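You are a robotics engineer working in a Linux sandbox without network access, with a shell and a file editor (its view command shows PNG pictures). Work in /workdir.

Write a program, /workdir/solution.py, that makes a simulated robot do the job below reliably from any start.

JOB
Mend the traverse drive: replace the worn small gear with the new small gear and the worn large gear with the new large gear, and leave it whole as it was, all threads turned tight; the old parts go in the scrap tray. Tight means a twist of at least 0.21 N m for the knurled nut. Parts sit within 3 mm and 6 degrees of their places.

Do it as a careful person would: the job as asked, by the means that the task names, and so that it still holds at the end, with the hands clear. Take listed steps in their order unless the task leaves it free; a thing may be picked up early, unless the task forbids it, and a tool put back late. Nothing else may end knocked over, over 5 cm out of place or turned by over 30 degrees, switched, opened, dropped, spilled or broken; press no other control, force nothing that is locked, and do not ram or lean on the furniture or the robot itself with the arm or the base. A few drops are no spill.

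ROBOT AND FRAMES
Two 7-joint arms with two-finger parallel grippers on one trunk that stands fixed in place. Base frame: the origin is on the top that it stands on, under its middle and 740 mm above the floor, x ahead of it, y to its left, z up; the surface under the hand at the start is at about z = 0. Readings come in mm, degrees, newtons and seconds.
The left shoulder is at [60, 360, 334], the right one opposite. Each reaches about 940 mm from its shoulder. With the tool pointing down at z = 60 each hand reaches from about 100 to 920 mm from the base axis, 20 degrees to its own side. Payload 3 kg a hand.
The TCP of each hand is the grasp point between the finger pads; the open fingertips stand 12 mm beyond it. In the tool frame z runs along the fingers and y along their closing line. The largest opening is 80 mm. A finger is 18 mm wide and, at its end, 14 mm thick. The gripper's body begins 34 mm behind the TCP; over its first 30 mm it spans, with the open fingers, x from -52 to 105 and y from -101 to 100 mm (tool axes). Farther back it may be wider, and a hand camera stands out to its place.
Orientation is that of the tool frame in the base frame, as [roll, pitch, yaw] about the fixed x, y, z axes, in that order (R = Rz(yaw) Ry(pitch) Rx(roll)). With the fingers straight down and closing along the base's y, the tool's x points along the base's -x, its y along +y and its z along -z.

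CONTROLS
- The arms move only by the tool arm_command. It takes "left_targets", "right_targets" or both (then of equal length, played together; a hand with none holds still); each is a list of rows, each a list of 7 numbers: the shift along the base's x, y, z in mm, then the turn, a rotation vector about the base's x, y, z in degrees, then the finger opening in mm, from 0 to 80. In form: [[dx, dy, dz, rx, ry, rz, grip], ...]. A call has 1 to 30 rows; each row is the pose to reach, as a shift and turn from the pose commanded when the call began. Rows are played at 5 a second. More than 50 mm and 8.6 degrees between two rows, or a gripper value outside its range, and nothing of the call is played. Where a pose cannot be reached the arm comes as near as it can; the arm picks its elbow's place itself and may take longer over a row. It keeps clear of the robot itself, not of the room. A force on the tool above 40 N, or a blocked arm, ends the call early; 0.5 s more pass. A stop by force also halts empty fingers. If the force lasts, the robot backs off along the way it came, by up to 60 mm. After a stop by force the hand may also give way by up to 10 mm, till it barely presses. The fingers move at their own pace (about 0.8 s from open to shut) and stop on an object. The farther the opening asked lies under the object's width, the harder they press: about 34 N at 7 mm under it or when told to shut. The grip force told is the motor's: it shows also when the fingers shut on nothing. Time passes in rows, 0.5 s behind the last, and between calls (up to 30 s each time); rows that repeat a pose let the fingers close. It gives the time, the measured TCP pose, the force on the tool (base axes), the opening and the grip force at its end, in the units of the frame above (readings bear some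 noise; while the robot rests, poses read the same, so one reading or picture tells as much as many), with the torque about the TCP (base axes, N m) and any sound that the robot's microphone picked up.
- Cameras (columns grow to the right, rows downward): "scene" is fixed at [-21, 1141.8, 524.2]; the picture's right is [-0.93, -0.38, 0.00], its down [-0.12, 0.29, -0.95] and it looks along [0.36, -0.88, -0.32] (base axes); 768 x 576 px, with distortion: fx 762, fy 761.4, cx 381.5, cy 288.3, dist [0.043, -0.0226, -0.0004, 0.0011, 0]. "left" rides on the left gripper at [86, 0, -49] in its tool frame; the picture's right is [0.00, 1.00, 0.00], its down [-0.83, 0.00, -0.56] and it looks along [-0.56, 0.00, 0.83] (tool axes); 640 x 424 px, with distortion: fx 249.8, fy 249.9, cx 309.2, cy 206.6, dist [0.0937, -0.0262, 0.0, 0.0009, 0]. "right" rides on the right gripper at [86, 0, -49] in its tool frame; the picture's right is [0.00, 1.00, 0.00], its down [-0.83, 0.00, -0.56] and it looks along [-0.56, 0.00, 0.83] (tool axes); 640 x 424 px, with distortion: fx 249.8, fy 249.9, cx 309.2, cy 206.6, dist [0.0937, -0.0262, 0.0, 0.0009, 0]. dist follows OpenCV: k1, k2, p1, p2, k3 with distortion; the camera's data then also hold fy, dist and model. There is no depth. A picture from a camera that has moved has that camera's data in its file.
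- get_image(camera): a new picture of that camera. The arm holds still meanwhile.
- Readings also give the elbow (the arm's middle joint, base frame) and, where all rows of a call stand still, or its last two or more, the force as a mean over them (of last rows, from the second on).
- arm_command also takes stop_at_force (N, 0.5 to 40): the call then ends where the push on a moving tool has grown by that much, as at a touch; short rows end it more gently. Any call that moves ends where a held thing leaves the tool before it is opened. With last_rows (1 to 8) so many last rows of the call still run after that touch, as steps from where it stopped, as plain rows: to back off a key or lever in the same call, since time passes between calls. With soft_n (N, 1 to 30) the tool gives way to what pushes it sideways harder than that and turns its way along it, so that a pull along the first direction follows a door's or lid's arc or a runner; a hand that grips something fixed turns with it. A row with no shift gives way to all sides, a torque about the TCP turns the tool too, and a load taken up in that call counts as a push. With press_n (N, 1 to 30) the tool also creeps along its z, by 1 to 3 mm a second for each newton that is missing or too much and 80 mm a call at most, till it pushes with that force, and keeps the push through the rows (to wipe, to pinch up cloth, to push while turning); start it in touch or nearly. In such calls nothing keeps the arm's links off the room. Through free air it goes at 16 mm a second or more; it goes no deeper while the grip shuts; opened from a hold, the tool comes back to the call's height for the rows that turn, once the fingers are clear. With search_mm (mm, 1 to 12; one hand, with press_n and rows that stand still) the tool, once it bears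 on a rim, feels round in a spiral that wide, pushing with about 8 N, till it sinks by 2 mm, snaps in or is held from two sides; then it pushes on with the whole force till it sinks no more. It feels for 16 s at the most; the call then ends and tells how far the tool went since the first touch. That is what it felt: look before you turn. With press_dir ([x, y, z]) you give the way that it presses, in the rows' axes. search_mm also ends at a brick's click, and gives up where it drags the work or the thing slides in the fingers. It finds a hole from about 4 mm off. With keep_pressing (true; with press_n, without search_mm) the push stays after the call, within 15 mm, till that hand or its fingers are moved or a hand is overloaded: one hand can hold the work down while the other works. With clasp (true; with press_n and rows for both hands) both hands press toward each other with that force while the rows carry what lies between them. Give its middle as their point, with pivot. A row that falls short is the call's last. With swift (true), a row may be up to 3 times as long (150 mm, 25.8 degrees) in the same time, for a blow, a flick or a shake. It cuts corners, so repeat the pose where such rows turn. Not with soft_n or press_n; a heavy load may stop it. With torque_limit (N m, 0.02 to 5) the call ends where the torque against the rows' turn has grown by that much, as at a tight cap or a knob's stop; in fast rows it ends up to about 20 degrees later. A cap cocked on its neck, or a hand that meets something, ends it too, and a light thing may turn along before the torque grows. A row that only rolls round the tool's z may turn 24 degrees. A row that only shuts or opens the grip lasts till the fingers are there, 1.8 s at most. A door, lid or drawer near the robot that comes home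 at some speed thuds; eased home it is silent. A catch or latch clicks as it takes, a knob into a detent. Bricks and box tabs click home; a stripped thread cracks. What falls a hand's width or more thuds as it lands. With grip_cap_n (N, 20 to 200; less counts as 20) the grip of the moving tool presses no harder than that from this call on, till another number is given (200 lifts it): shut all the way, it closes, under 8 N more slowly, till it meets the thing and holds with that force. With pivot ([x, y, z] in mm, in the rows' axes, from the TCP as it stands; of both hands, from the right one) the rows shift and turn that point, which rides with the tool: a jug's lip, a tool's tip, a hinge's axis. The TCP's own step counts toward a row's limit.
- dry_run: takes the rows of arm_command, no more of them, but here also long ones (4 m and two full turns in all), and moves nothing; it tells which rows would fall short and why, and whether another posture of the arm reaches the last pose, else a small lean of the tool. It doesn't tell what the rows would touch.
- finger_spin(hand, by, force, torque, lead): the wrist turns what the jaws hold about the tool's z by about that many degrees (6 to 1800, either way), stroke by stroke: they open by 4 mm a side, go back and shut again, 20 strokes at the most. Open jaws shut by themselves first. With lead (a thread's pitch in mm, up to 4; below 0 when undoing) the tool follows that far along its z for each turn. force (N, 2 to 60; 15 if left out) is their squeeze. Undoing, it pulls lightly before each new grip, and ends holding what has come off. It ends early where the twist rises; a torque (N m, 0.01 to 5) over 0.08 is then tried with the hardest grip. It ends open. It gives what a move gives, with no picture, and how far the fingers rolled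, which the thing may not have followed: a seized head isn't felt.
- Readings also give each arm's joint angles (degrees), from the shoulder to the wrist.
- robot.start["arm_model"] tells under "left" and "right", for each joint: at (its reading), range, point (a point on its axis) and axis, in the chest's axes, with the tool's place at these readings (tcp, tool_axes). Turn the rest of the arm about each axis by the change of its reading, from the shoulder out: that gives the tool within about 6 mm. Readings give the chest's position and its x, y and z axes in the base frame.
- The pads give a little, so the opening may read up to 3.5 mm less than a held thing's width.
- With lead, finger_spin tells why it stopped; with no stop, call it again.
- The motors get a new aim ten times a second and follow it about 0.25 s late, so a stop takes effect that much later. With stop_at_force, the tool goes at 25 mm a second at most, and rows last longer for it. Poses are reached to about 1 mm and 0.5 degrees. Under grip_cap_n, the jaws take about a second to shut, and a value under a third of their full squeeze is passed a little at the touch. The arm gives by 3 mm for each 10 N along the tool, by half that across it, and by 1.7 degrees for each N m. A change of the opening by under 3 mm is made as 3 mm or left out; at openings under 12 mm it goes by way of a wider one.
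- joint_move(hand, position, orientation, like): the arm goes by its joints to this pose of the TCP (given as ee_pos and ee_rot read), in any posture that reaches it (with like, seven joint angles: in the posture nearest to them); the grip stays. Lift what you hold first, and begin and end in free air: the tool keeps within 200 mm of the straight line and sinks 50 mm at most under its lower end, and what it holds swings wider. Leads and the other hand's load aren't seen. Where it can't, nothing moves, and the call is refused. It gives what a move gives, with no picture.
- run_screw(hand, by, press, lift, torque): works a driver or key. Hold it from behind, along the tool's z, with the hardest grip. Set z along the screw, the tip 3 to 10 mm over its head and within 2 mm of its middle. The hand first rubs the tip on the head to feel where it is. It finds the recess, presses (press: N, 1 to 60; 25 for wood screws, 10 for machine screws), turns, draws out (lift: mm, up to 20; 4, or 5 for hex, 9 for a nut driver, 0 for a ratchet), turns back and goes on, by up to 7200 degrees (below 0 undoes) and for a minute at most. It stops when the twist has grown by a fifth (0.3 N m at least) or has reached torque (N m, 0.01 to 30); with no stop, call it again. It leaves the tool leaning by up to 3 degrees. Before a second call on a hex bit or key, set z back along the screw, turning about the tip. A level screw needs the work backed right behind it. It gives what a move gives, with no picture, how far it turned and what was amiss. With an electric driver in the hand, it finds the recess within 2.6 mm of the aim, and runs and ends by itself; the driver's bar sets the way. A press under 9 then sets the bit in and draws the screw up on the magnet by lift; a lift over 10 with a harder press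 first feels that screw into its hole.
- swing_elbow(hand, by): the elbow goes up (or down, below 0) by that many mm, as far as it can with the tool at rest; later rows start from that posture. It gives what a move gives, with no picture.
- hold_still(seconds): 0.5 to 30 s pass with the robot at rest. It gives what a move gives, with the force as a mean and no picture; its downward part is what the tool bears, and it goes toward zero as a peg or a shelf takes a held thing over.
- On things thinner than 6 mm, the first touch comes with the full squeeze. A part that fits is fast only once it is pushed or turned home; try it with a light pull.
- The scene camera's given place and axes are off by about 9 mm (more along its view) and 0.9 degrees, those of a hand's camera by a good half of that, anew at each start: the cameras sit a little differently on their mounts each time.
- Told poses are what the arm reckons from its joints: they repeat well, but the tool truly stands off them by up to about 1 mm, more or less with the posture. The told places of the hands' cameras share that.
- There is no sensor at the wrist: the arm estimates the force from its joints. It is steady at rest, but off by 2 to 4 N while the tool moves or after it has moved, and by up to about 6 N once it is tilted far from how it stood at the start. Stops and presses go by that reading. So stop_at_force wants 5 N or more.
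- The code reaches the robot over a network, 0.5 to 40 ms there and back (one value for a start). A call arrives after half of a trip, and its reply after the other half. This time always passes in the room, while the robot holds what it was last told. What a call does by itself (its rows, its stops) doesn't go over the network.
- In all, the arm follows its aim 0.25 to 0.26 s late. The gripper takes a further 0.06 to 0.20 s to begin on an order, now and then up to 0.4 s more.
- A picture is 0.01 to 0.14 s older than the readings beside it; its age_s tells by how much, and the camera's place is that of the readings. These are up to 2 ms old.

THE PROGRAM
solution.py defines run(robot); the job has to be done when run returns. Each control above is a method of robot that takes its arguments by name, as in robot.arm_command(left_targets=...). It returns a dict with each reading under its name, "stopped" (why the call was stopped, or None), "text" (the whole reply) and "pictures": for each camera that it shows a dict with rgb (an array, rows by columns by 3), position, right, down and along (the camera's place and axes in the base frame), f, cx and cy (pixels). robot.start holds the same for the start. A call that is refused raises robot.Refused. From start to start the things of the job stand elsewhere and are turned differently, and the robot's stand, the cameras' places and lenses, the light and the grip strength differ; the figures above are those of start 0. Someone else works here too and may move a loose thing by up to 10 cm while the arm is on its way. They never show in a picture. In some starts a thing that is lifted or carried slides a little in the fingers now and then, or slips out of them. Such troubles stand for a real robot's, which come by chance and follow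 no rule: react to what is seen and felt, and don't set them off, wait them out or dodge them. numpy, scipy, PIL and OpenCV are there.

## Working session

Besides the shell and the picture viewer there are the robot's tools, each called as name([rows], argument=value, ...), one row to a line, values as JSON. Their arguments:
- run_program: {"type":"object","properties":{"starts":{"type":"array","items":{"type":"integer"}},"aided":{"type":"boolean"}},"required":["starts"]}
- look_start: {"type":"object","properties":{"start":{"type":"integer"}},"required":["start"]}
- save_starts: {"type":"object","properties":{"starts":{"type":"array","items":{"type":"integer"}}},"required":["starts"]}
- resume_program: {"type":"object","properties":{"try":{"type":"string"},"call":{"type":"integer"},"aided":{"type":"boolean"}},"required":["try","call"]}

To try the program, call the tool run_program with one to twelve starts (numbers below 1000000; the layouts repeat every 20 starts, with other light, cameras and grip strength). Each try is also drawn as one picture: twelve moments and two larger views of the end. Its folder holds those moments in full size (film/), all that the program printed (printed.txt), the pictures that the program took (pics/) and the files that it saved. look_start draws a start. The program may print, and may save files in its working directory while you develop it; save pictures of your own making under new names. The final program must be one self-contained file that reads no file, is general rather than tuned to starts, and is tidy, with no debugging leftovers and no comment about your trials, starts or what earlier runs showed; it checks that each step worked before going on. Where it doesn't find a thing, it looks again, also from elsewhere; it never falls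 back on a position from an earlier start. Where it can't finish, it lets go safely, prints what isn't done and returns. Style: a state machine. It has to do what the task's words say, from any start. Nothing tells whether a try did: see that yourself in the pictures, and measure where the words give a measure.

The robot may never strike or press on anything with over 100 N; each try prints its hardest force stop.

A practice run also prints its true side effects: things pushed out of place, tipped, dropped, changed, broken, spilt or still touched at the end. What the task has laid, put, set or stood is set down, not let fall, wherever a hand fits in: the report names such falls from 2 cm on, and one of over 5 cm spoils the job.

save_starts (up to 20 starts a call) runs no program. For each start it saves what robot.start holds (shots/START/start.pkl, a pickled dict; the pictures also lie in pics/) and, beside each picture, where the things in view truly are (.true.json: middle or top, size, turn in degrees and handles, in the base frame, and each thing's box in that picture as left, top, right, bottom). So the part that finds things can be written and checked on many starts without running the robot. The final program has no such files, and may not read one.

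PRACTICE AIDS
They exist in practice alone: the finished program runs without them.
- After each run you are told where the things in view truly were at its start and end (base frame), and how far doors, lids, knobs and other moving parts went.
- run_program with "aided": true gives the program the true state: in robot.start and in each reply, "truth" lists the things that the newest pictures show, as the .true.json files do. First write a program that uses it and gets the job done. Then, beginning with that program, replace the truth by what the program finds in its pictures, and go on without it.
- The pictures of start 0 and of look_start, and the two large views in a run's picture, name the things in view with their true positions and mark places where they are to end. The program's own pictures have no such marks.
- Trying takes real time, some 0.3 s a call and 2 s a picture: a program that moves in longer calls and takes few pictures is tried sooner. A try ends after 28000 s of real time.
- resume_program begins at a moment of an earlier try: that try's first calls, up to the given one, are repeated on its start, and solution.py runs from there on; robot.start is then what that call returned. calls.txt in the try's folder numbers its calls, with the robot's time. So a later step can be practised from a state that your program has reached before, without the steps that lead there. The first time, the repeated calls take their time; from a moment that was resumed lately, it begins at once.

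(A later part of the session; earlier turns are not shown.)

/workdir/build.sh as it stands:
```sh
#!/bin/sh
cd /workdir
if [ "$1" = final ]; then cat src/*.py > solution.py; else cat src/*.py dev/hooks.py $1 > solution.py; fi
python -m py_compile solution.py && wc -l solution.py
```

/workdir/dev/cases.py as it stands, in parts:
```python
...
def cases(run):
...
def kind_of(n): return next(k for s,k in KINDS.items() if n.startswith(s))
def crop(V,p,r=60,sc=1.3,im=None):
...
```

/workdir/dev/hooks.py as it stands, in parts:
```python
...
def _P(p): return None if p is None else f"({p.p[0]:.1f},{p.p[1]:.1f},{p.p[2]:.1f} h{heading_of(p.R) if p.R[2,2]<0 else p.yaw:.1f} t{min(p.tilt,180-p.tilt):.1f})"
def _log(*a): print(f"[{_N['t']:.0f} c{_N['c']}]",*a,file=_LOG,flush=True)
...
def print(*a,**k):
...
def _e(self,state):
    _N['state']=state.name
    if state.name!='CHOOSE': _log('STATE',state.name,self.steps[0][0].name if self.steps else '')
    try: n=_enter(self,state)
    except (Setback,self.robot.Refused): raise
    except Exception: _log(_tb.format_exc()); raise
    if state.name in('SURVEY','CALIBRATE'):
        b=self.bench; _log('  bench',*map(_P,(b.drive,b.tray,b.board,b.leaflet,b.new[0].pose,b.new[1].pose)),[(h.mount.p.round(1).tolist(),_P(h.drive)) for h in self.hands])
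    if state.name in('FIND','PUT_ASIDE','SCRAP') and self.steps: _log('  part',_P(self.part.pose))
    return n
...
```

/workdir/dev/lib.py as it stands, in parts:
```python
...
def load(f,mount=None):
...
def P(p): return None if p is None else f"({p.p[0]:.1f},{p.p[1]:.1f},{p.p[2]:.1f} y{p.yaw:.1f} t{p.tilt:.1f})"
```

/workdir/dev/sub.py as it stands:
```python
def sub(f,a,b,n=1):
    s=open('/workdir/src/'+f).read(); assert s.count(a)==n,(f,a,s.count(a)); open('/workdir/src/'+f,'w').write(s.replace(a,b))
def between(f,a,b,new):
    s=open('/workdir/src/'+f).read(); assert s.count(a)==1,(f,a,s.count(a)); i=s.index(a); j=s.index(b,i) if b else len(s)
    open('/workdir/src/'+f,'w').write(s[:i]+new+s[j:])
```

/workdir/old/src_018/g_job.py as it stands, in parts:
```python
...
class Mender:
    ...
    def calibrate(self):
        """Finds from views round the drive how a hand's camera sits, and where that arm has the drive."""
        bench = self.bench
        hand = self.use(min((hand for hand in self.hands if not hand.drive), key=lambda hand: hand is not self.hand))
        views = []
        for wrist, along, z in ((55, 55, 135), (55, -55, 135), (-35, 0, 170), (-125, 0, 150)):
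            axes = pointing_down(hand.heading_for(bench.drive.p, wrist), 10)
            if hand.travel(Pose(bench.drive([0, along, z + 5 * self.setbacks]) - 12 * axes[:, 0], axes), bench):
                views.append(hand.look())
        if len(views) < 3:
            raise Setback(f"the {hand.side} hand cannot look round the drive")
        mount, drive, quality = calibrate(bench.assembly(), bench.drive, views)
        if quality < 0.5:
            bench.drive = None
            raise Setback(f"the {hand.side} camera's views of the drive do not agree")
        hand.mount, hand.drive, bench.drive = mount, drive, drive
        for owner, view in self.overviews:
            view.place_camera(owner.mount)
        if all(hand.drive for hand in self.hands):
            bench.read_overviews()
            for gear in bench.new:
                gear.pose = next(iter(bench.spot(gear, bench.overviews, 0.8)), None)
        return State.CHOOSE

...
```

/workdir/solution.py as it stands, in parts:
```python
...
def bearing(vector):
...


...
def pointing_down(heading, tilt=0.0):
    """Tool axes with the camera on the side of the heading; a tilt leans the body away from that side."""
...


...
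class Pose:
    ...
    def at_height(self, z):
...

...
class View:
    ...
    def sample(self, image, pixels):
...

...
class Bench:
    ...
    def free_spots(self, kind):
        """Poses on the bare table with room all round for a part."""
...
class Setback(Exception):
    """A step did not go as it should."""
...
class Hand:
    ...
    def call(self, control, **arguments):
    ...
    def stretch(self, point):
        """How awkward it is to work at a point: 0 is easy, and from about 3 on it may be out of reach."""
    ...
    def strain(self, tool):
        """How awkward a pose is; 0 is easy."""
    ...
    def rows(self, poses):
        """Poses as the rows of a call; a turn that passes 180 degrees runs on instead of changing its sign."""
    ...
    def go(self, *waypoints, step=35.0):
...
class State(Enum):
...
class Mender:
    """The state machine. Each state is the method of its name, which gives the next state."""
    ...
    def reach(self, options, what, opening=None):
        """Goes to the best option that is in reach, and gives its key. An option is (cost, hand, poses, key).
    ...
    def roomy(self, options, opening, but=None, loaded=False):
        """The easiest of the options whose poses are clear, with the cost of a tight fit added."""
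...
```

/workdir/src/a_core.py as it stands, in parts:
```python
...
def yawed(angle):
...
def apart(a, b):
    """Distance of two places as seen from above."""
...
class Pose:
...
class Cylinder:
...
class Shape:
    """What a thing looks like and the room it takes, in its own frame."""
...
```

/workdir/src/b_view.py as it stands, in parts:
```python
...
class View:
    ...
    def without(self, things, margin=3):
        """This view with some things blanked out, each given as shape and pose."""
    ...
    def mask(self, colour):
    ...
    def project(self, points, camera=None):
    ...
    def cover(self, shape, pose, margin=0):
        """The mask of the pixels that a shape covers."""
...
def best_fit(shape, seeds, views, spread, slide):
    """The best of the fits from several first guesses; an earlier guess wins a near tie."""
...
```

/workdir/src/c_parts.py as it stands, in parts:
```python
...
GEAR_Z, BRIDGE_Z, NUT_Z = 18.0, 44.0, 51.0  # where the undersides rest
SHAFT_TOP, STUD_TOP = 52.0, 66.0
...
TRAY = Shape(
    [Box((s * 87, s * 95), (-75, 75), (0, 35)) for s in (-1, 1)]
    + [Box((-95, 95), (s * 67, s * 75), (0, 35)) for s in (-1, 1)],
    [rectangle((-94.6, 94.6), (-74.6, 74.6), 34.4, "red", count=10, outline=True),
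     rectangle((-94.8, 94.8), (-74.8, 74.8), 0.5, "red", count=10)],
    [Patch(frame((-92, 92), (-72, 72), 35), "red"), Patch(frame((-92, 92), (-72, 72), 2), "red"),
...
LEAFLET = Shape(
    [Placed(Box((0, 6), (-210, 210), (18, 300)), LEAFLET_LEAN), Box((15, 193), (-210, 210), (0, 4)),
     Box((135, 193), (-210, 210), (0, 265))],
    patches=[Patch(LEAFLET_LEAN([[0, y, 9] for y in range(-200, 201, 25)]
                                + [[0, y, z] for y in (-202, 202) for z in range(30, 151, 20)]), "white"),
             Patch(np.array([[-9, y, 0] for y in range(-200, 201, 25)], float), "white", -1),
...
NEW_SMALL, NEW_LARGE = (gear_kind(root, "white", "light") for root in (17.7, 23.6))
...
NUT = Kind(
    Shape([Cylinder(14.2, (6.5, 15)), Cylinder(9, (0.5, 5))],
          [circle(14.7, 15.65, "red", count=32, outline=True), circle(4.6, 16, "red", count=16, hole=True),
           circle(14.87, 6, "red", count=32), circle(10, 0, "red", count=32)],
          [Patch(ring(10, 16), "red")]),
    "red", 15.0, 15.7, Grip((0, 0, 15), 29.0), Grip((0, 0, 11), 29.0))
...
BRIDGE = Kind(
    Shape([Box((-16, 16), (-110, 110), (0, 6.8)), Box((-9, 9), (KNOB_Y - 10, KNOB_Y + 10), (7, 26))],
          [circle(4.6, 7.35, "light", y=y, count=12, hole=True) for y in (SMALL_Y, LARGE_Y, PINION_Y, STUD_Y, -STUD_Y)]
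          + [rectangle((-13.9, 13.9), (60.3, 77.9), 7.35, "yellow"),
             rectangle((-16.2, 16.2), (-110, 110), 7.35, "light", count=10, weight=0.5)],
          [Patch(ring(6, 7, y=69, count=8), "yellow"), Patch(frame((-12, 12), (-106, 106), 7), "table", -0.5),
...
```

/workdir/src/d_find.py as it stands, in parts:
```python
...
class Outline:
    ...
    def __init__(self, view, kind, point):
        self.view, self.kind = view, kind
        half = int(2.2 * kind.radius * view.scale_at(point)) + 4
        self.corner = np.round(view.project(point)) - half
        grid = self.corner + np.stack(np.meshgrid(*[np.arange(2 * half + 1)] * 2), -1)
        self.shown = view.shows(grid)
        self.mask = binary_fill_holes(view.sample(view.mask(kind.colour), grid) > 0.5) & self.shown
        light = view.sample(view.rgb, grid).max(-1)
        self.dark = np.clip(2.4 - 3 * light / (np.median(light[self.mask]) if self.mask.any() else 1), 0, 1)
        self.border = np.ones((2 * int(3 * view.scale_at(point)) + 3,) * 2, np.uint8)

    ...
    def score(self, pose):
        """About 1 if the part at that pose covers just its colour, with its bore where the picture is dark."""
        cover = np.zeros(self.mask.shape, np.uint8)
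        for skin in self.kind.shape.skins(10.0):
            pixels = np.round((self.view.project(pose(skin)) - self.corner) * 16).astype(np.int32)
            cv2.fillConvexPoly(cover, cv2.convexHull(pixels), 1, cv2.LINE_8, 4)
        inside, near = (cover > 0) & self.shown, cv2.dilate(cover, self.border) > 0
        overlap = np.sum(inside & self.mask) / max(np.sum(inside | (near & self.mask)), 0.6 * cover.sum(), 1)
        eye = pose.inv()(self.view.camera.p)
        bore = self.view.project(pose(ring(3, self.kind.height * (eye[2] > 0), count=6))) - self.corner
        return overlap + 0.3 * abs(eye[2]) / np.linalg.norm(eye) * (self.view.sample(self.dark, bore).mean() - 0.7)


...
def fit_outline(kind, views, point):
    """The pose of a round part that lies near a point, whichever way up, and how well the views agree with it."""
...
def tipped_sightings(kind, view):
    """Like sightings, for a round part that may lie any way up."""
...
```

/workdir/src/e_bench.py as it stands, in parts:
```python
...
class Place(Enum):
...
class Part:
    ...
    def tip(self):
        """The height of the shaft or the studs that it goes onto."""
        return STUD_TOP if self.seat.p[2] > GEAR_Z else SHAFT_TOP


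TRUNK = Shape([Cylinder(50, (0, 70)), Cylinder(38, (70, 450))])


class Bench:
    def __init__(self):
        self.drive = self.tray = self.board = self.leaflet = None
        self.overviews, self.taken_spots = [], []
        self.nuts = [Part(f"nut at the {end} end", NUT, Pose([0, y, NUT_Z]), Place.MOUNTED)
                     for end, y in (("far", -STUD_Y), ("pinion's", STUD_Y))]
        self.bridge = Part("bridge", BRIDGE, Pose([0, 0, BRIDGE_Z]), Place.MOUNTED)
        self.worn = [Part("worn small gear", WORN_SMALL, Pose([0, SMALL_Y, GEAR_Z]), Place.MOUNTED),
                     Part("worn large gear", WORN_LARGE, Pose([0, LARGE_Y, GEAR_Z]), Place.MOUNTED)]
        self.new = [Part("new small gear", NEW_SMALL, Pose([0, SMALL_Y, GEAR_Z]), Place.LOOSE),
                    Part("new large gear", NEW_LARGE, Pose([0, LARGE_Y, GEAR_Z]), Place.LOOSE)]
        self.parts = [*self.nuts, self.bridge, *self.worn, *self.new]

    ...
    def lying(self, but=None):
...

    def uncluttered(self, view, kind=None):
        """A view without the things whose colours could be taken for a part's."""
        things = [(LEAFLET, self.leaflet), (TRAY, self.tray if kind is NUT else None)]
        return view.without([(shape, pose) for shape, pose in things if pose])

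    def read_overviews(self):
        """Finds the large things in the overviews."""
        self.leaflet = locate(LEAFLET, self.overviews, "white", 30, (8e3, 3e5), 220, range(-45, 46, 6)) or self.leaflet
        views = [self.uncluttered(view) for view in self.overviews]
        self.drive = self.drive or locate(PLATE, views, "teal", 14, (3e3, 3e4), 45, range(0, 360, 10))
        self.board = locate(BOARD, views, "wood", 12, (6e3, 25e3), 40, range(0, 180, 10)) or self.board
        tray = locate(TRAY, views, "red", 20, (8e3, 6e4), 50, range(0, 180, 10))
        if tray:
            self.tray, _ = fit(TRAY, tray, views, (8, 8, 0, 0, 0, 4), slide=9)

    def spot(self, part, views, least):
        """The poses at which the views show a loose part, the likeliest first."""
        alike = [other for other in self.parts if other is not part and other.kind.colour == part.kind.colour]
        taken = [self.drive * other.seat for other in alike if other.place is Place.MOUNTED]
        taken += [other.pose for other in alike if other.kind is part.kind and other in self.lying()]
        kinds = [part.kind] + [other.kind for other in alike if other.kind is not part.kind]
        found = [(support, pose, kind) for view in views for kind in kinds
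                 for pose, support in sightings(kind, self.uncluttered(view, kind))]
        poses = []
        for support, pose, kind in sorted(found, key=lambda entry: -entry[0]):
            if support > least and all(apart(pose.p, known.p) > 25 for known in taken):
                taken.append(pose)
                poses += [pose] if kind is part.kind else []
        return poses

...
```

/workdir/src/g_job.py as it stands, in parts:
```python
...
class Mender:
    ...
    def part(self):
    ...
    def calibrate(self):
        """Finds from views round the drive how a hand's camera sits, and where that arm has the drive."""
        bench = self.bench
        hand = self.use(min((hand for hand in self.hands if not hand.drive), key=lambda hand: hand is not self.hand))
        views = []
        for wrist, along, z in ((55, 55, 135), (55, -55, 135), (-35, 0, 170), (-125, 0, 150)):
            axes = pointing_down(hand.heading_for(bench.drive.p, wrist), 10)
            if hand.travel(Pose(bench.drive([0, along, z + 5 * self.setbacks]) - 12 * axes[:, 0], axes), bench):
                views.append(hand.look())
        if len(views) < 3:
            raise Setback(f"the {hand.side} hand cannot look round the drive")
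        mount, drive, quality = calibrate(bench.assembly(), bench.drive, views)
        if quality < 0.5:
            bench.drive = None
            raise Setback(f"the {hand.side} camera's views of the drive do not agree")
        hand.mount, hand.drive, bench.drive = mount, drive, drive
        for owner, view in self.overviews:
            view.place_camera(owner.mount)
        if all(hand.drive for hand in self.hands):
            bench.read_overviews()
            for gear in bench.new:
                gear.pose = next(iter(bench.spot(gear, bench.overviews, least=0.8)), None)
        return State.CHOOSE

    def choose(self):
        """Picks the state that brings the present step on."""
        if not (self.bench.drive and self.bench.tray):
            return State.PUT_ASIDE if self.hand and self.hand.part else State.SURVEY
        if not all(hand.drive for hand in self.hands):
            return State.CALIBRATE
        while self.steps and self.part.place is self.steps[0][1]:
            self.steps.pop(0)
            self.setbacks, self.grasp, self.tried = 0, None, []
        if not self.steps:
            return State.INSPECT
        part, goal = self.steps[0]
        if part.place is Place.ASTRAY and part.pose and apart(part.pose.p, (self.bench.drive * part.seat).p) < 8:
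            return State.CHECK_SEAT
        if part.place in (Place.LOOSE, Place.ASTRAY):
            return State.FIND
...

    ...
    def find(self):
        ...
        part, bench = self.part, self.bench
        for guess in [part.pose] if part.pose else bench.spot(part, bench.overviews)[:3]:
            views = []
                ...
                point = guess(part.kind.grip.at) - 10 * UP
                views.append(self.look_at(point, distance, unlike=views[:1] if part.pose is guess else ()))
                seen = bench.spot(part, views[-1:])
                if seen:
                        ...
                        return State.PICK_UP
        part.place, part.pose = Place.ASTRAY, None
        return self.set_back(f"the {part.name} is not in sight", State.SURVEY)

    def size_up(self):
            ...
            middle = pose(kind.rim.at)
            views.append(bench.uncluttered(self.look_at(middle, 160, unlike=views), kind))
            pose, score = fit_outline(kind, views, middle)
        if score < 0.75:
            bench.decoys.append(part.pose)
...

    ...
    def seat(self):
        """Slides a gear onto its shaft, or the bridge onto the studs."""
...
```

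```bash
cd /workdir && cat > /tmp/e2.py <<'E'
exec(open('/workdir/dev/sub.py').read())
B='e_bench.py'; G='g_job.py'
sub(B,'''        return STUD_TOP if self.seat.p[2] > GEAR_Z else SHAFT_TOP
''','''        return STUD_TOP if self.seat.p[2] > GEAR_Z else SHAFT_TOP

    @property
    def may_be_tipped(self):
        return self.place is Place.ASTRAY and self.kind.is_round
''')
sub(B,'''        self.overviews, self.taken_spots = [], []
''','''        self.overviews, self.taken_spots = [], []
        self.decoys = []  # poses at which something looked like a lost part from afar only
''')
between(B,'    def spot(self, part, views, least):','        poses = []','''    def spot(self, part, views, least):
        """The poses at which the views show a loose part, the likeliest first."""
        alike = [other for other in self.parts if other is not part and other.kind.colour == part.kind.colour]
        rivals = [other for other in alike if other.kind is not part.kind and not part.may_be_tipped]
        taken = self.decoys + [self.drive * other.seat for other in alike if other.place is Place.MOUNTED]
        taken += [other.pose for other in alike if other in self.lying() and other not in rivals]
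        finder = tipped_sightings if part.may_be_tipped else sightings
        found = [(support, pose, kind) for view in views for kind in (other.kind for other in (part, *rivals))
                 for pose, support in finder(kind, self.uncluttered(view, kind))]
''')
sub(G,'bench.spot(part, bench.overviews)[:3]','bench.spot(part, bench.overviews, 0.6)[:3]')
sub(G,'bench.spot(gear, bench.overviews, least=0.8)','bench.spot(gear, bench.overviews, 0.8)')
sub(G,'unlike=views[:1] if part.pose is guess else ()))','unlike=views))')
sub(G,'bench.spot(part, views[-1:])','bench.spot(part, views[-1:], 0.7)')
sub(G,'        part.place, part.pose = Place.ASTRAY, None\n','        part.place, part.pose, bench.decoys = Place.ASTRAY, None, []\n')
sub(G,'if score < 0.75:','if score < 0.68:')
sub(G,'self.setbacks, self.grasp, self.tried = 0, None, []','self.setbacks, self.grasp, self.tried, self.bench.decoys = 0, None, [], []')
E
python /tmp/e2.py; cat > dev/t_far.py <<'E'
exec(open('/workdir/dev/lib.py').read()); exec(open('/workdir/dev/cases.py').read())
from multiprocessing import Pool
def bench_of(d):
    l=[l for l in open(d+'/log.txt') if ' bench ' in l][-1]
    ps=[Pose([float(x) for x in m[:3]],yawed(float(m[3]))) for m in re.findall(r'\(([-\d.]+),([-\d.]+),([-\d.]+) h([-\d.]+)',l)[:4]]
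    b=Bench(); b.drive,b.tray,b.board,b.leaflet=ps; return b
def one(c):
    d,name,p,tilt,first,nos=c; k=kind_of(name)
    if k is BRIDGE: return ''
    b=bench_of(d); V=b.uncluttered(load(f'{d}/v{first:03d}.pkl'),k); t=time.time()
    r=sorted(tipped_sightings(k,V),key=lambda e:-e[1])
    true=[s for q,s in r if apart(q([0,0,10]),p)<25]
    other=[(int(q.p[0]),int(q.p[1]),round(s,2)) for q,s in r if apart(q([0,0,10]),p)>=25 and s>0.55]
    return f"{d[-7:]} v{first} {name[:12]} t{tilt} at {p[:2].round()} px{V.project(p).round()} true {max(true,default=0):.2f} others {other} n{len(r)} {time.time()-t:.1f}s"
with Pool(8) as P_: print('\n'.join(x for x in P_.map(one,cases('022')) if x))
E
nproc; OMP_NUM_THREADS=1 python dev/t_far.py
```

```text
2
_start0 v17 nut at the f t180 at [683. 280.] px[408. 137.] true 1.01 others [] n1 0.6s
_start0 v25 nut at the p t0 at [362. -79.] px[310. 185.] true 1.00 others [(667, 252, np.float64(0.88))] n2 1.1s
start11 v20 nut at the p t0 at [465. -73.] px[271. 124.] true 1.06 others [(231, -63, np.float64(0.85))] n2 1.4s
start11 v28 new small ge t0 at [ 392. -215.] px[324. 190.] true 0.90 others [(258, 87, np.float64(0.81)), (243, 16, np.float64(0.72)), (240, 88, np.float64(0.7)), (251, 78, np.float64(0.68))] n5 4.4s
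start11 v36 new large ge t0 at [397.  16.] px[252. 137.] true 0.97 others [(390, -212, np.float64(0.79)), (254, 56, np.float64(0.79)), (255, 55, np.float64(0.78)), (249, -11, np.float64(0.71)), (245, -19, np.float64(0.7)), (248, 142, np.float64(0.65))] n7 6.2s
start12 v20 nut at the p t0 at [ 371. -113.] px[316. 187.] true 0.95 others [(266, 1, np.float64(0.83)), (387, -276, np.float64(0.59))] n6 3.0s
start12 v28 new small ge t132 at [ 528. -344.] px[287. 258.] true 0.90 others [(771, -633, np.float64(0.73))] n2 1.7s
start14 v17 nut at the f t0 at [176. -49.] px[285. 225.] true 0.93 others [(342, 119, np.float64(0.73)), (328, -317, np.float64(0.65))] n3 2.1s
start14 v25 nut at the p t0 at [486.  17.] px[295. 187.] true 1.00 others [(193, -47, np.float64(0.93)), (434, -358, np.float64(0.75)), (334, -298, np.float64(0.56))] n4 2.2s
start14 v37 worn small g t0 at [414. 135.] px[294. 258.] true 0.76 others [(320, -13, np.float64(0.78))] n4 3.1s
start14 v43 worn large g t0 at [165. -87.] px[435. 154.] true 0.85 others [] n1 0.9s
start14 v51 new small ge t90 at [ 406. -191.] px[320. 201.] true 0.92 others [(378, 166, np.float64(0.87)), (506, -331, np.float64(0.83)), (138, -357, np.float64(0.81)), (511, -311, np.float64(0.8)), (121, -317, np.float64(0.8)), (484, -379, np.float64(0.78)), (537, -256, np.float64(0.72)), (543, -238, np.float64(0.68))] n9 6.4s
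start15 v23 new small ge t0 at [440. -91.] px[311. 196.] true 0.87 others [(186, 104, np.float64(0.92)), (554, -120, np.float64(0.87)), (557, -119, np.float64(0.87)), (250, 2, np.float64(0.73)), (6, 290, np.float64(0.7)), (250, 55, np.float64(0.67))] n7 5.2s
start15 v31 new large ge t90 at [ 440. -191.] px[311. 203.] true 0.88 others [(438, -94, np.float64(0.68))] n2 1.8s
start16 v17 nut at the f t129 at [543.  68.] px[343.  82.] true 0.94 others [(284, 178, np.float64(0.74)), (313, -249, np.float64(0.7))] n3 1.3s
start16 v25 nut at the p t53 at [ 486. -103.] px[287. 193.] true 0.90 others [(534, 64, np.float64(0.87))] n2 1.0s
start17 v17 nut at the f t0 at [420.  -5.] px[313. 189.] true 0.95 others [(235, 0, np.float64(0.72)), (313, -424, np.float64(0.69)), (329, -424, np.float64(0.69)), (281, -415, np.float64(0.69))] n5 2.6s
start17 v28 new small ge t132 at [  93. -170.] px[232.  46.] true 0.99 others [(65, -273, np.float64(0.81)), (175, 177, np.float64(0.81)), (271, -169, np.float64(0.76)), (273, -67, np.float64(0.73)), (118, -365, np.float64(0.68)), (268, -118, np.float64(0.67)), (268, -26, np.float64(0.67)), (88, -326, np.float64(0.65))] n10 7.2s
start17 v36 new large ge t20 at [335. -55.] px[290. 193.] true 1.01 others [(253, -167, np.float64(0.8)), (14, -294, np.float64(0.77)), (10, -294, np.float64(0.75)), (250, -120, np.float64(0.75)), (107, -380, np.float64(0.75)), (100, -175, np.float64(0.74)), (244, -167, np.float64(0.72))] n8 3.1s
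start18 v17 nut at the f t0 at [437. -48.] px[291. 189.] true 0.88 others [(280, 187, np.float64(0.78)), (283, 188, np.float64(0.78))] n3 1.7s
start19 v26 new large ge t143 at [ 185. -308.] px[142.  96.] true 0.97 others [(234, -50, np.float64(0.75)), (326, -62, np.float64(0.73)), (319, -10, np.float64(0.73)), (326, 24, np.float64(0.7)), (325, 84, np.float64(0.64))] n6 4.8s
_start4 v17 nut at the f t0 at [320. 114.] px[258. 103.] true 0.74 others [(87, 147, np.float64(0.98))] n2 1.1s
_start4 v28 new small ge t132 at [159.  21.] px[320. 253.] true 0.93 others [(-14, -45, np.float64(0.65)), (-8, -46, np.float64(0.62))] n3 2.2s
_start4 v36 new large ge t0 at [ 452. -110.] px[298. 291.] true 0.82 others [(149, 24, np.float64(0.7))] n2 2.0s
_start7 v17 nut at the f t90 at [ 475. -158.] px[355. 183.] true 0.89 others [(273, 230, np.float64(0.74))] n2 1.6s
_start9 v17 nut at the f t90 at [ 635. -237.] px[511. 154.] true 1.01 others [(330, -284, np.float64(0.75)), (277, 194, np.float64(0.75)), (423, -242, np.float64(0.72)), (384, -243, np.float64(0.72)), (424, -232, np.float64(0.62)), (336, -249, np.float64(0.59))] n7 4.6s
_start9 v25 nut at the p t90 at [ 635. -237.] px[337. 251.] true 0.82 others [(555, -162, np.float64(0.95))] n3 1.4s
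_start9 v37 worn small g t180 at [447. -66.] px[195. 223.] true 0.82 others [(323, 37, np.float64(0.77)), (318, 108, np.float64(0.56))] n5 3.4s
_start9 v43 worn large g t0 at [496.  39.] px[175. 245.] true 0.84 others [(450, -66, np.float64(0.67))] n3 2.2s
_start9 v51 new small ge t0 at [ 325. -110.] px[319. 209.] true 0.90 others [(458, -106, np.float64(0.75)), (478, -5, np.float64(0.72)), (492, 60, np.float64(0.59))] n7 1.7s
_start9 v59 new large ge t143 at [210.  19.] px[323. 236.] true 1.02 others [(22, -309, np.float64(0.91)), (321, -110, np.float64(0.71)), (453, 4, np.float64(0.67)), (486, 81, np.float64(0.67))] n6 4.0s
```

```bash
cd /workdir && sed -i 's/self.border = np.ones((2 \* int(3 \* view.scale_at(point)) + 3,) \* 2, np.uint8)/self.border = np.ones((2 * int(8 * view.scale_at(point)) + 1,) * 2, np.uint8)/; s/half = int(2.2 \* kind.radius \* view.scale_at(point)) + 4/half = int((2 * kind.radius + 8) * view.scale_at(point)) + 4/' src/d_find.py && sed -i 's/round(s,2)) for/round(float(s),2)) for/; s/Pool(8)/Pool(2)/' dev/t_far.py && OMP_NUM_THREADS=1 python dev/t_far.py | cut -c1-230
```

```text
_start0 v17 nut at the f t180 at [683. 280.] px[408. 137.] true 1.01 others [] n1 0.2s
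_start0 v25 nut at the p t0 at [362. -79.] px[310. 185.] true 1.00 others [(667, 252, 0.88)] n2 0.3s
start11 v20 nut at the p t0 at [465. -73.] px[271. 124.] true 1.06 others [(234, -66, 0.86)] n2 0.4s
start11 v28 new small ge t0 at [ 392. -215.] px[324. 190.] true 0.90 others [(241, 17, 0.7), (244, 108, 0.64), (246, 103, 0.63)] n5 1.0s
start11 v36 new large ge t0 at [397.  16.] px[252. 137.] true 0.97 others [(390, -214, 0.82), (249, -10, 0.65), (249, 142, 0.65), (250, 63, 0.64), (252, 62, 0.64), (251, -21, 0.61)] n7 1.4s
start12 v20 nut at the p t0 at [ 371. -113.] px[316. 187.] true 0.95 others [(269, 1, 0.79)] n6 0.8s
start12 v28 new small ge t132 at [ 528. -344.] px[287. 258.] true 0.90 others [(771, -633, 0.68)] n2 0.4s
start14 v17 nut at the f t0 at [176. -49.] px[285. 225.] true 0.93 others [(342, 119, 0.69), (329, -323, 0.57)] n3 0.5s
start14 v25 nut at the p t0 at [486.  17.] px[295. 187.] true 1.00 others [(193, -47, 0.93), (433, -359, 0.62)] n4 0.6s
start14 v37 worn small g t0 at [414. 135.] px[294. 258.] true 0.76 others [(320, -14, 0.78)] n4 0.7s
start14 v43 worn large g t0 at [165. -87.] px[435. 154.] true 0.85 others [] n1 0.2s
start14 v51 new small ge t90 at [ 406. -191.] px[320. 201.] true 0.92 others [(378, 168, 0.82), (124, -324, 0.79), (506, -331, 0.76), (134, -354, 0.7), (512, -312, 0.69), (523, -264, 0.68), (479, -363, 0.67), (528, -223, 0.6)] n9 
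start15 v23 new small ge t0 at [440. -91.] px[311. 196.] true 0.87 others [(189, 102, 0.89), (559, -118, 0.79), (240, 0, 0.66), (18, 278, 0.65), (565, -117, 0.63)] n7 1.3s
start15 v31 new large ge t90 at [ 440. -191.] px[311. 203.] true 0.87 others [(441, -94, 0.68)] n2 0.4s
start16 v17 nut at the f t129 at [543.  68.] px[343.  82.] true 0.94 others [(288, 179, 0.7)] n3 0.5s
start16 v25 nut at the p t53 at [ 486. -103.] px[287. 193.] true 0.90 others [(534, 64, 0.87)] n2 0.3s
start17 v17 nut at the f t0 at [420.  -5.] px[313. 189.] true 0.95 others [(232, -1, 0.68)] n5 0.6s
start17 v28 new small ge t132 at [  93. -170.] px[232.  46.] true 0.99 others [(65, -273, 0.81), (177, 173, 0.72), (268, -182, 0.65), (273, -67, 0.61), (269, -116, 0.56)] n10 1.8s
start17 v36 new large ge t20 at [335. -55.] px[290. 193.] true 1.01 others [(98, -175, 0.74), (24, -291, 0.69), (250, -120, 0.68), (9, -294, 0.66), (248, -175, 0.65), (247, -146, 0.61), (116, -365, 0.61)] n8 1.5s
start18 v17 nut at the f t0 at [437. -48.] px[291. 189.] true 0.88 others [(296, 177, 0.77), (297, 176, 0.76)] n3 0.4s
start19 v26 new large ge t143 at [ 185. -308.] px[142.  96.] true 0.97 others [(234, -50, 0.75), (324, -10, 0.66), (324, 28, 0.63), (325, -64, 0.63), (325, 85, 0.61)] n6 1.2s
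_start4 v17 nut at the f t0 at [320. 114.] px[258. 103.] true 0.69 others [(87, 147, 0.98)] n2 0.3s
_start4 v28 new small ge t132 at [159.  21.] px[320. 253.] true 0.93 others [(-16, -45, 0.6), (-11, -46, 0.58)] n3 0.5s
_start4 v36 new large ge t0 at [ 452. -110.] px[298. 291.] true 0.82 others [(149, 24, 0.7)] n2 0.4s
_start7 v17 nut at the f t90 at [ 475. -158.] px[355. 183.] true 0.88 others [(272, 215, 0.7)] n2 0.3s
_start9 v17 nut at the f t90 at [ 635. -237.] px[511. 154.] true 1.01 others [(275, 193, 0.71), (326, -275, 0.61), (438, -246, 0.6), (424, -241, 0.56)] n7 1.0s
_start9 v25 nut at the p t90 at [ 635. -237.] px[337. 251.] true 0.82 others [(555, -162, 0.95)] n3 0.5s
_start9 v37 worn small g t180 at [447. -66.] px[195. 223.] true 0.83 others [(322, 36, 0.73), (318, 108, 0.56)] n5 1.0s
_start9 v43 worn large g t0 at [496.  39.] px[175. 245.] true 0.85 others [(450, -66, 0.67)] n3 0.6s
_start9 v51 new small ge t0 at [ 325. -110.] px[319. 209.] true 0.91 others [(479, -6, 0.72), (445, -104, 0.67), (492, 60, 0.59)] n7 1.5s
_start9 v59 new large ge t143 at [210.  19.] px[323. 236.] true 1.02 others [(28, -295, 0.79), (321, -110, 0.72), (456, 3, 0.68), (484, 81, 0.64)] n6 1.3s
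```

```bash
cd /workdir && cat > /tmp/v.py <<'E'
exec(open('/workdir/dev/t_far.py').read().split('def one')[0])
ims=[]
for d,n,p,k in [('022_start18',17,(296,177),NUT),('022_start14',51,(506,-331),NEW_SMALL),('022_start14',51,(124,-324),NEW_SMALL),('022_start15',23,(559,-118),NEW_SMALL),('022_start17',28,(65,-273),NEW_SMALL),('022_start9',17,(275,193),NUT),('022_start9',59,(28,-295),NEW_LARGE),('022_start14',17,(342,119),NUT)]:
    d='/workdir/runs/'+d; b=bench_of(d); V=b.uncluttered(load(f'{d}/v{n:03d}.pkl'),k); q=np.array([*p,15.])
    m=(V.mask(k.colour)*(V.hidden==0)*255).astype(np.uint8)
    ims.append(np.vstack([crop(V,q,50,2),crop(V,q,50,2,cv2.cvtColor(m,cv2.COLOR_GRAY2BGR))]))
cv2.imwrite('/tmp/o.png',np.hstack(ims))
E
python /tmp/v.py
```

```text
(no output)
```

View /tmp/o.png

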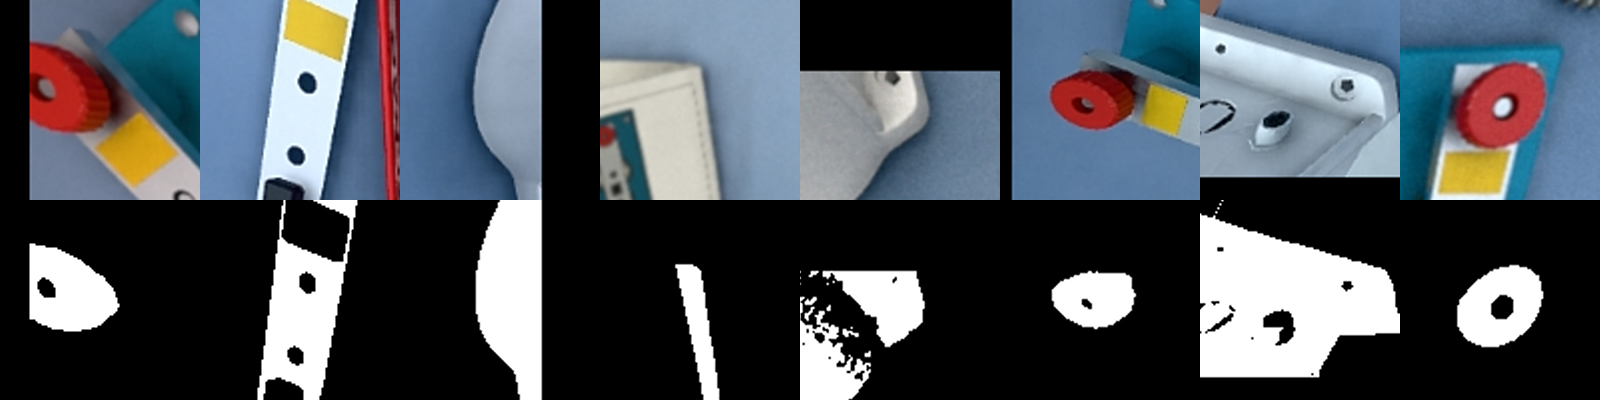

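```bash
cd /workdir && cat > /tmp/e3.py <<'E'
exec(open('/workdir/dev/sub.py').read())
B='e_bench.py'; G='g_job.py'
sub(B,'''TRUNK = Shape([Cylinder(50, (0, 70)), Cylinder(38, (70, 450))])
''','''TRUNK = Shape([Cylinder(50, (0, 70)), Cylinder(38, (70, 450))])
ARM_BASES = Shape([Cylinder(90, (0, 140), x=55, y=y) for y in (-360, 360)])
''')
between(B,'    def uncluttered(self','    def read_overviews','''    def whereabouts(self, part):
        """A part's pose, if it rests at a known place."""
        return self.drive * part.seat if part.place is Place.MOUNTED else part.pose if part in self.lying() else None

    def uncluttered(self, view, part=None):
        """A view without the things that could be taken for a part."""
        things = [(LEAFLET, self.leaflet), (TRAY, self.tray if part in self.nuts else None)]
        if part and part.may_be_tipped:
            white = part in self.new
            things += [(other.kind.shape, self.whereabouts(other)) for other in self.parts if other is not part
                       and (other.kind.colour == part.kind.colour or white and other is self.bridge)]
            things += [(ARM_BASES, Pose()), (TRUNK, Pose())] * white
        return view.without([(shape, pose) for shape, pose in things if pose])

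''')
between(B,'''        taken = self.decoys + [''','''        finder =''','''        taken = self.decoys + [self.whereabouts(other) for other in alike
                               if other.place is Place.MOUNTED or other in self.lying() and other not in rivals]
''')
sub(B,'self.uncluttered(view, kind))]','self.uncluttered(view, part))]')
sub(G,'unlike=views), kind))','unlike=views), part))')
sub('d_find.py','0.6 * cover.sum()','0.8 * cover.sum()')
E
python /tmp/e3.py; cat > dev/t_far.py <<'E'
exec(open('/workdir/dev/lib.py').read()); exec(open('/workdir/dev/cases.py').read())
from multiprocessing import Pool
NAME={'new small gear':'small gear','new large gear':'large gear','bridge':'shaft bridge'}
def bench_of(d,V=None,name=None,at=None):
    l=[l for l in open(d+'/log.txt') if ' bench ' in l][-1]
    ps=[Pose([float(x) for x in m[:3]],yawed(float(m[3]))) for m in re.findall(r'\(([-\d.]+),([-\d.]+),([-\d.]+) h([-\d.]+)',l)[:4]]
    b=Bench(); b.drive,b.tray,b.board,b.leaflet=ps
    if V is None: return b
    me=next(p for p in b.parts if p.name==name); me.place=Place.ASTRAY; tr=[t for t in V.truth if 'centre' in t and apart(t['centre'],at)>1]
    for p in b.parts:
        if p is me: continue
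        n=NAME.get(p.name,'knurled nut' if p.kind is NUT else p.name); t=next((t for t in tr if t['name']==n),None)
        p.place=Place.LOOSE
        if t: tr.remove(t); p.pose=Pose(np.array(t['centre'])-[0,0,p.kind.height/2],yawed(t['yaw']+90))
    return b,me
def one(c):
    d,name,p,tilt,first,nos=c; k=kind_of(name)
    if k is BRIDGE: return ''
    V=load(f'{d}/v{first:03d}.pkl'); b,me=bench_of(d,V,name,p); V=b.uncluttered(V,me); t=time.time()
    r=sorted(tipped_sightings(k,V),key=lambda e:-e[1])
    true=[s for q,s in r if apart(q([0,0,10]),p)<25]
    other=[(int(q.p[0]),int(q.p[1]),round(float(s),2)) for q,s in r if apart(q([0,0,10]),p)>=25 and s>0.55]
    Vs=[b.uncluttered(load(f'{d}/v{n:03d}.pkl'),me) for n in nos[:3]]; q,s=fit_outline(k,Vs,p+[5,-5,0])
    q2,s2=best_fit(k.shape,[Pose(q.p),q],Vs,(3,3,3,6,6,0),slide=4.5) if q.tilt<35 else (None,0)
    return f"{d[-7:]} v{first} {name[:12]} t{tilt} at {p.round()} true {max(true,default=0):.2f} others {other} | 3v {P(q)} {s:.2f} {P(q2)} {s2:.2f}"
if __name__=='__main__':
  with Pool(2) as P_: print('\n'.join(x for x in P_.map(one,cases('022')) if x))
E
OMP_NUM_THREADS=1 python dev/t_far.py | cut -c1-260
```

```text
_start0 v17 nut at the f t180 at [683. 280.   8.] true 1.01 others [] | 3v (683.4,279.8,16.1 y-109.5 t178.9) 1.04 None 0.00
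_start0 v25 nut at the p t0 at [362. -79.   8.] true 1.00 others [] | 3v (362.1,-78.3,0.2 y0.0 t7.2) 1.05 (362.4,-79.4,-0.6 y-0.0 t1.0) 0.94
start11 v20 nut at the p t0 at [465. -73.   8.] true 1.06 others [] | 3v (463.2,-72.0,0.6 y0.3 t7.9) 1.04 (464.2,-73.0,0.5 y0.0 t0.5) 0.87
start11 v28 new small ge t0 at [ 392. -215.   12.] true 0.90 others [] | 3v (391.5,-215.1,-0.2 y-0.0 t0.8) 0.92 (391.5,-215.3,-0.2 y0.0 t0.2) 0.98
start11 v36 new large ge t0 at [397.  16.  12.] true 0.97 others [] | 3v (396.1,15.5,0.3 y-0.0 t0.7) 0.99 (396.4,15.7,0.2 y-0.0 t0.6) 0.95
start12 v20 nut at the p t0 at [ 371. -113.    8.] true 0.95 others [] | 3v (370.9,-111.9,-0.0 y0.1 t5.5) 1.05 (371.0,-112.8,-0.2 y0.0 t0.7) 0.96
start12 v28 new small ge t132 at [ 528. -344.   15.] true 0.90 others [(771, -633, 0.68)] | 3v (534.0,-339.0,22.5 y-84.9 t129.6) 0.97 None 0.00
start14 v17 nut at the f t0 at [176. -49.   8.] true 0.93 others [(329, -323, 0.57)] | 3v (176.4,-49.3,0.0 y0.0 t2.8) 1.05 (177.0,-49.6,-0.2 y0.0 t1.0) 0.90
start14 v25 nut at the p t0 at [486.  17.   8.] true 1.00 others [(433, -359, 0.62)] | 3v (484.8,18.3,0.5 y0.4 t10.1) 1.05 (486.0,17.0,-0.6 y0.0 t0.5) 0.94
start14 v37 worn small g t0 at [414. 135.  12.] true 0.76 others [] | 3v (414.6,135.7,-0.7 y-0.0 t0.6) 0.85 (414.5,135.5,-0.6 y0.0 t0.4) 0.95
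start14 v43 worn large g t0 at [165. -87.  12.] true 0.85 others [] | 3v (165.5,-87.1,-0.8 y0.0 t0.2) 0.92 (165.3,-86.7,0.3 y-0.0 t0.5) 0.98
start14 v51 new small ge t90 at [ 406. -191.   22.] true 0.92 others [] | 3v (405.6,-202.7,22.8 y-0.8 t92.2) 0.88 None 0.00
start15 v23 new small ge t0 at [440. -91.  12.] true 0.87 others [(554, -118, 0.78), (-50, 299, 0.7), (551, -126, 0.65)] | 3v (440.3,-91.6,-0.4 y0.0 t0.1) 0.98 (440.4,-91.3,-0.1 y-0.0 t0.7) 0.94
start15 v31 new large ge t90 at [ 440. -191.   28.] true 0.87 others [] | 3v (440.0,-202.7,28.9 y0.1 t90.7) 0.91 None 0.00
start16 v17 nut at the f t129 at [543.  68.  17.] true 0.94 others [] | 3v (536.5,68.3,22.1 y-178.2 t132.0) 0.94 None 0.00
start16 v25 nut at the p t53 at [ 486. -103.   13.] true 0.90 others [] | 3v (487.6,-109.7,7.9 y3.6 t52.8) 0.99 None 0.00
start17 v17 nut at the f t0 at [420.  -5.   8.] true 0.95 others [] | 3v (420.4,-4.5,0.2 y0.0 t4.2) 1.06 (420.5,-5.3,-0.3 y0.0 t0.5) 0.99
start17 v28 new small ge t132 at [  93. -170.   15.] true 0.99 others [] | 3v (99.8,-174.3,22.9 y98.1 t130.5) 0.99 None 0.00
start17 v36 new large ge t20 at [335. -55.  21.] true 1.00 others [] | 3v (332.1,-55.5,9.2 y-0.1 t17.1) 0.96 (331.3,-55.3,9.6 y0.2 t19.1) 0.95
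start18 v17 nut at the f t0 at [437. -48.   8.] true 0.88 others [] | 3v (437.4,-46.4,-0.4 y-0.0 t3.6) 1.06 (437.4,-47.2,-0.4 y-0.0 t0.5) 0.92
start19 v26 new large ge t143 at [ 185. -308.   15.] true 0.98 others [] | 3v (189.1,-313.1,24.6 y69.9 t142.9) 0.96 None 0.00
_start4 v17 nut at the f t0 at [320. 114.  59.] true 0.69 others [] | 3v (320.3,114.5,52.0 y-0.2 t6.9) 0.96 (320.0,113.5,51.7 y0.0 t1.2) 0.82
_start4 v28 new small ge t132 at [159.  21.  15.] true 0.93 others [] | 3v (150.9,23.2,22.7 y124.2 t131.5) 0.97 None 0.00
_start4 v36 new large ge t0 at [ 452. -110.   12.] true 0.82 others [] | 3v (451.6,-110.6,0.7 y-0.0 t0.6) 1.01 (451.8,-110.4,0.8 y0.0 t0.2) 0.88
_start7 v17 nut at the f t90 at [ 475. -158.   14.] true 0.88 others [] | 3v (468.2,-153.7,14.4 y68.6 t91.5) 0.91 None 0.00
_start9 v17 nut at the f t90 at [ 635. -237.   14.] true 1.01 others [(326, -275, 0.61), (438, -246, 0.6), (424, -241, 0.56)] | 3v (636.2,-229.8,14.1 y-9.7 t90.5) 0.93 None 0.00
_start9 v25 nut at the p t90 at [ 635. -237.   14.] true 0.82 others [] | 3v (637.2,-228.9,14.8 y-9.9 t90.2) 0.92 None 0.00
_start9 v37 worn small g t180 at [447. -66.  12.] true 0.83 others [] | 3v (446.7,-65.2,23.8 y38.0 t156.8) 0.86 None 0.00
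_start9 v43 worn large g t0 at [496.  39.  20.] true 0.85 others [] | 3v (496.5,39.7,5.8 y-0.0 t1.4) 0.92 (496.1,39.1,7.7 y-0.0 t0.6) 1.00
_start9 v51 new small ge t0 at [ 325. -110.   12.] true 0.91 others [] | 3v (324.7,-110.6,-0.2 y0.0 t0.7) 0.95 (324.7,-110.5,-0.3 y0.0 t0.4) 0.92
_start9 v59 new large ge t143 at [210.  19.  15.] true 1.02 others [] | 3v (215.9,16.2,24.4 y134.0 t141.6) 0.98 None 0.00
```

```bash
cd /workdir && cat > dev/x_drops.py <<'E'

# ---- forced slip-outs (dev only)
import random as _rnd
_enter2=Mender.enter
def _e2(self,state):
    if 'plan' not in _N:
        _N['rnd']=r=_rnd.Random(int(self.robot.start['pictures']['left']['rgb'].sum()))
        _N['plan']=set(r.sample([10,9,7,6,5,4,2,1],3))
    r=_N['rnd']; h=self.hand; b=self.bench
    if state is State.CHOOSE and self.steps and len(self.steps) in _N['plan'] and self.part.place is Place.HELD and not h.holds_rim:
        _N['plan'].remove(len(self.steps)); part=self.part
        h.go(h.pose.at_height(max(h.pose.p[2],100)))
        over=r.random()<0.25
        tilt=0 if over else r.choice([70,90,100,110])
        spots=b.free_spots(NEW_LARGE); r.shuffle(spots)
        if over: spots=[b.drive*Pose([r.uniform(-35,35),r.uniform(-110,110),0]) for _ in range(20)]
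        opts=[]
        for s in spots[:60]:
            for hd in range(0,360,30):
                tool=Pose([*s.p[:2],105 if over else r.uniform(85,115)],pointing_down(hd,tilt))
                opts.append((h.strain(tool)+max(x.stretch(s.p) for x in self.hands)/2+r.random()/2,h,[tool],None))
        self.reach(self.roomy(opts,60,loaded=True),'drop')
        keep=h.opening; h.opening=keep+25; h.call('arm_command',**h.rows([h.pose]*3)); h.call('hold_still',seconds=1.5)
        h.opening=keep; h.call('arm_command',**h.rows([h.pose]*3))
        _log('FORCED DROP',part.name,'tilt',tilt,'over',over)
        raise Setback(f'FORCED drop of the {part.name}')
    return _enter2(self,state)
Mender.enter=_e2
E
cat >> dev/hooks.py <<'E'
_fo=fit_outline
def fit_outline(kind,views,point):
    r=_fo(kind,views,point)
    if r[1]>0.55 or len(views)>1: _log('  outline',[getattr(v,'no','') for v in views],_P(r[0]),'tilt %.0f dir %.0f s %.2f'%(r[0].tilt,bearing(r[0].axis),r[1]))
    return r
E
sed -i "s/if state.name in('FIND','PUT_ASIDE','SCRAP') and self.steps/if state.name in('FIND','PUT_ASIDE','SCRAP','SIZE_UP') and self.steps/" dev/hooks.py; ./build.sh dev/x_drops.py; python -m pyflakes solution.py 2>/dev/null | head
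```

```text
1872 solution.py
```

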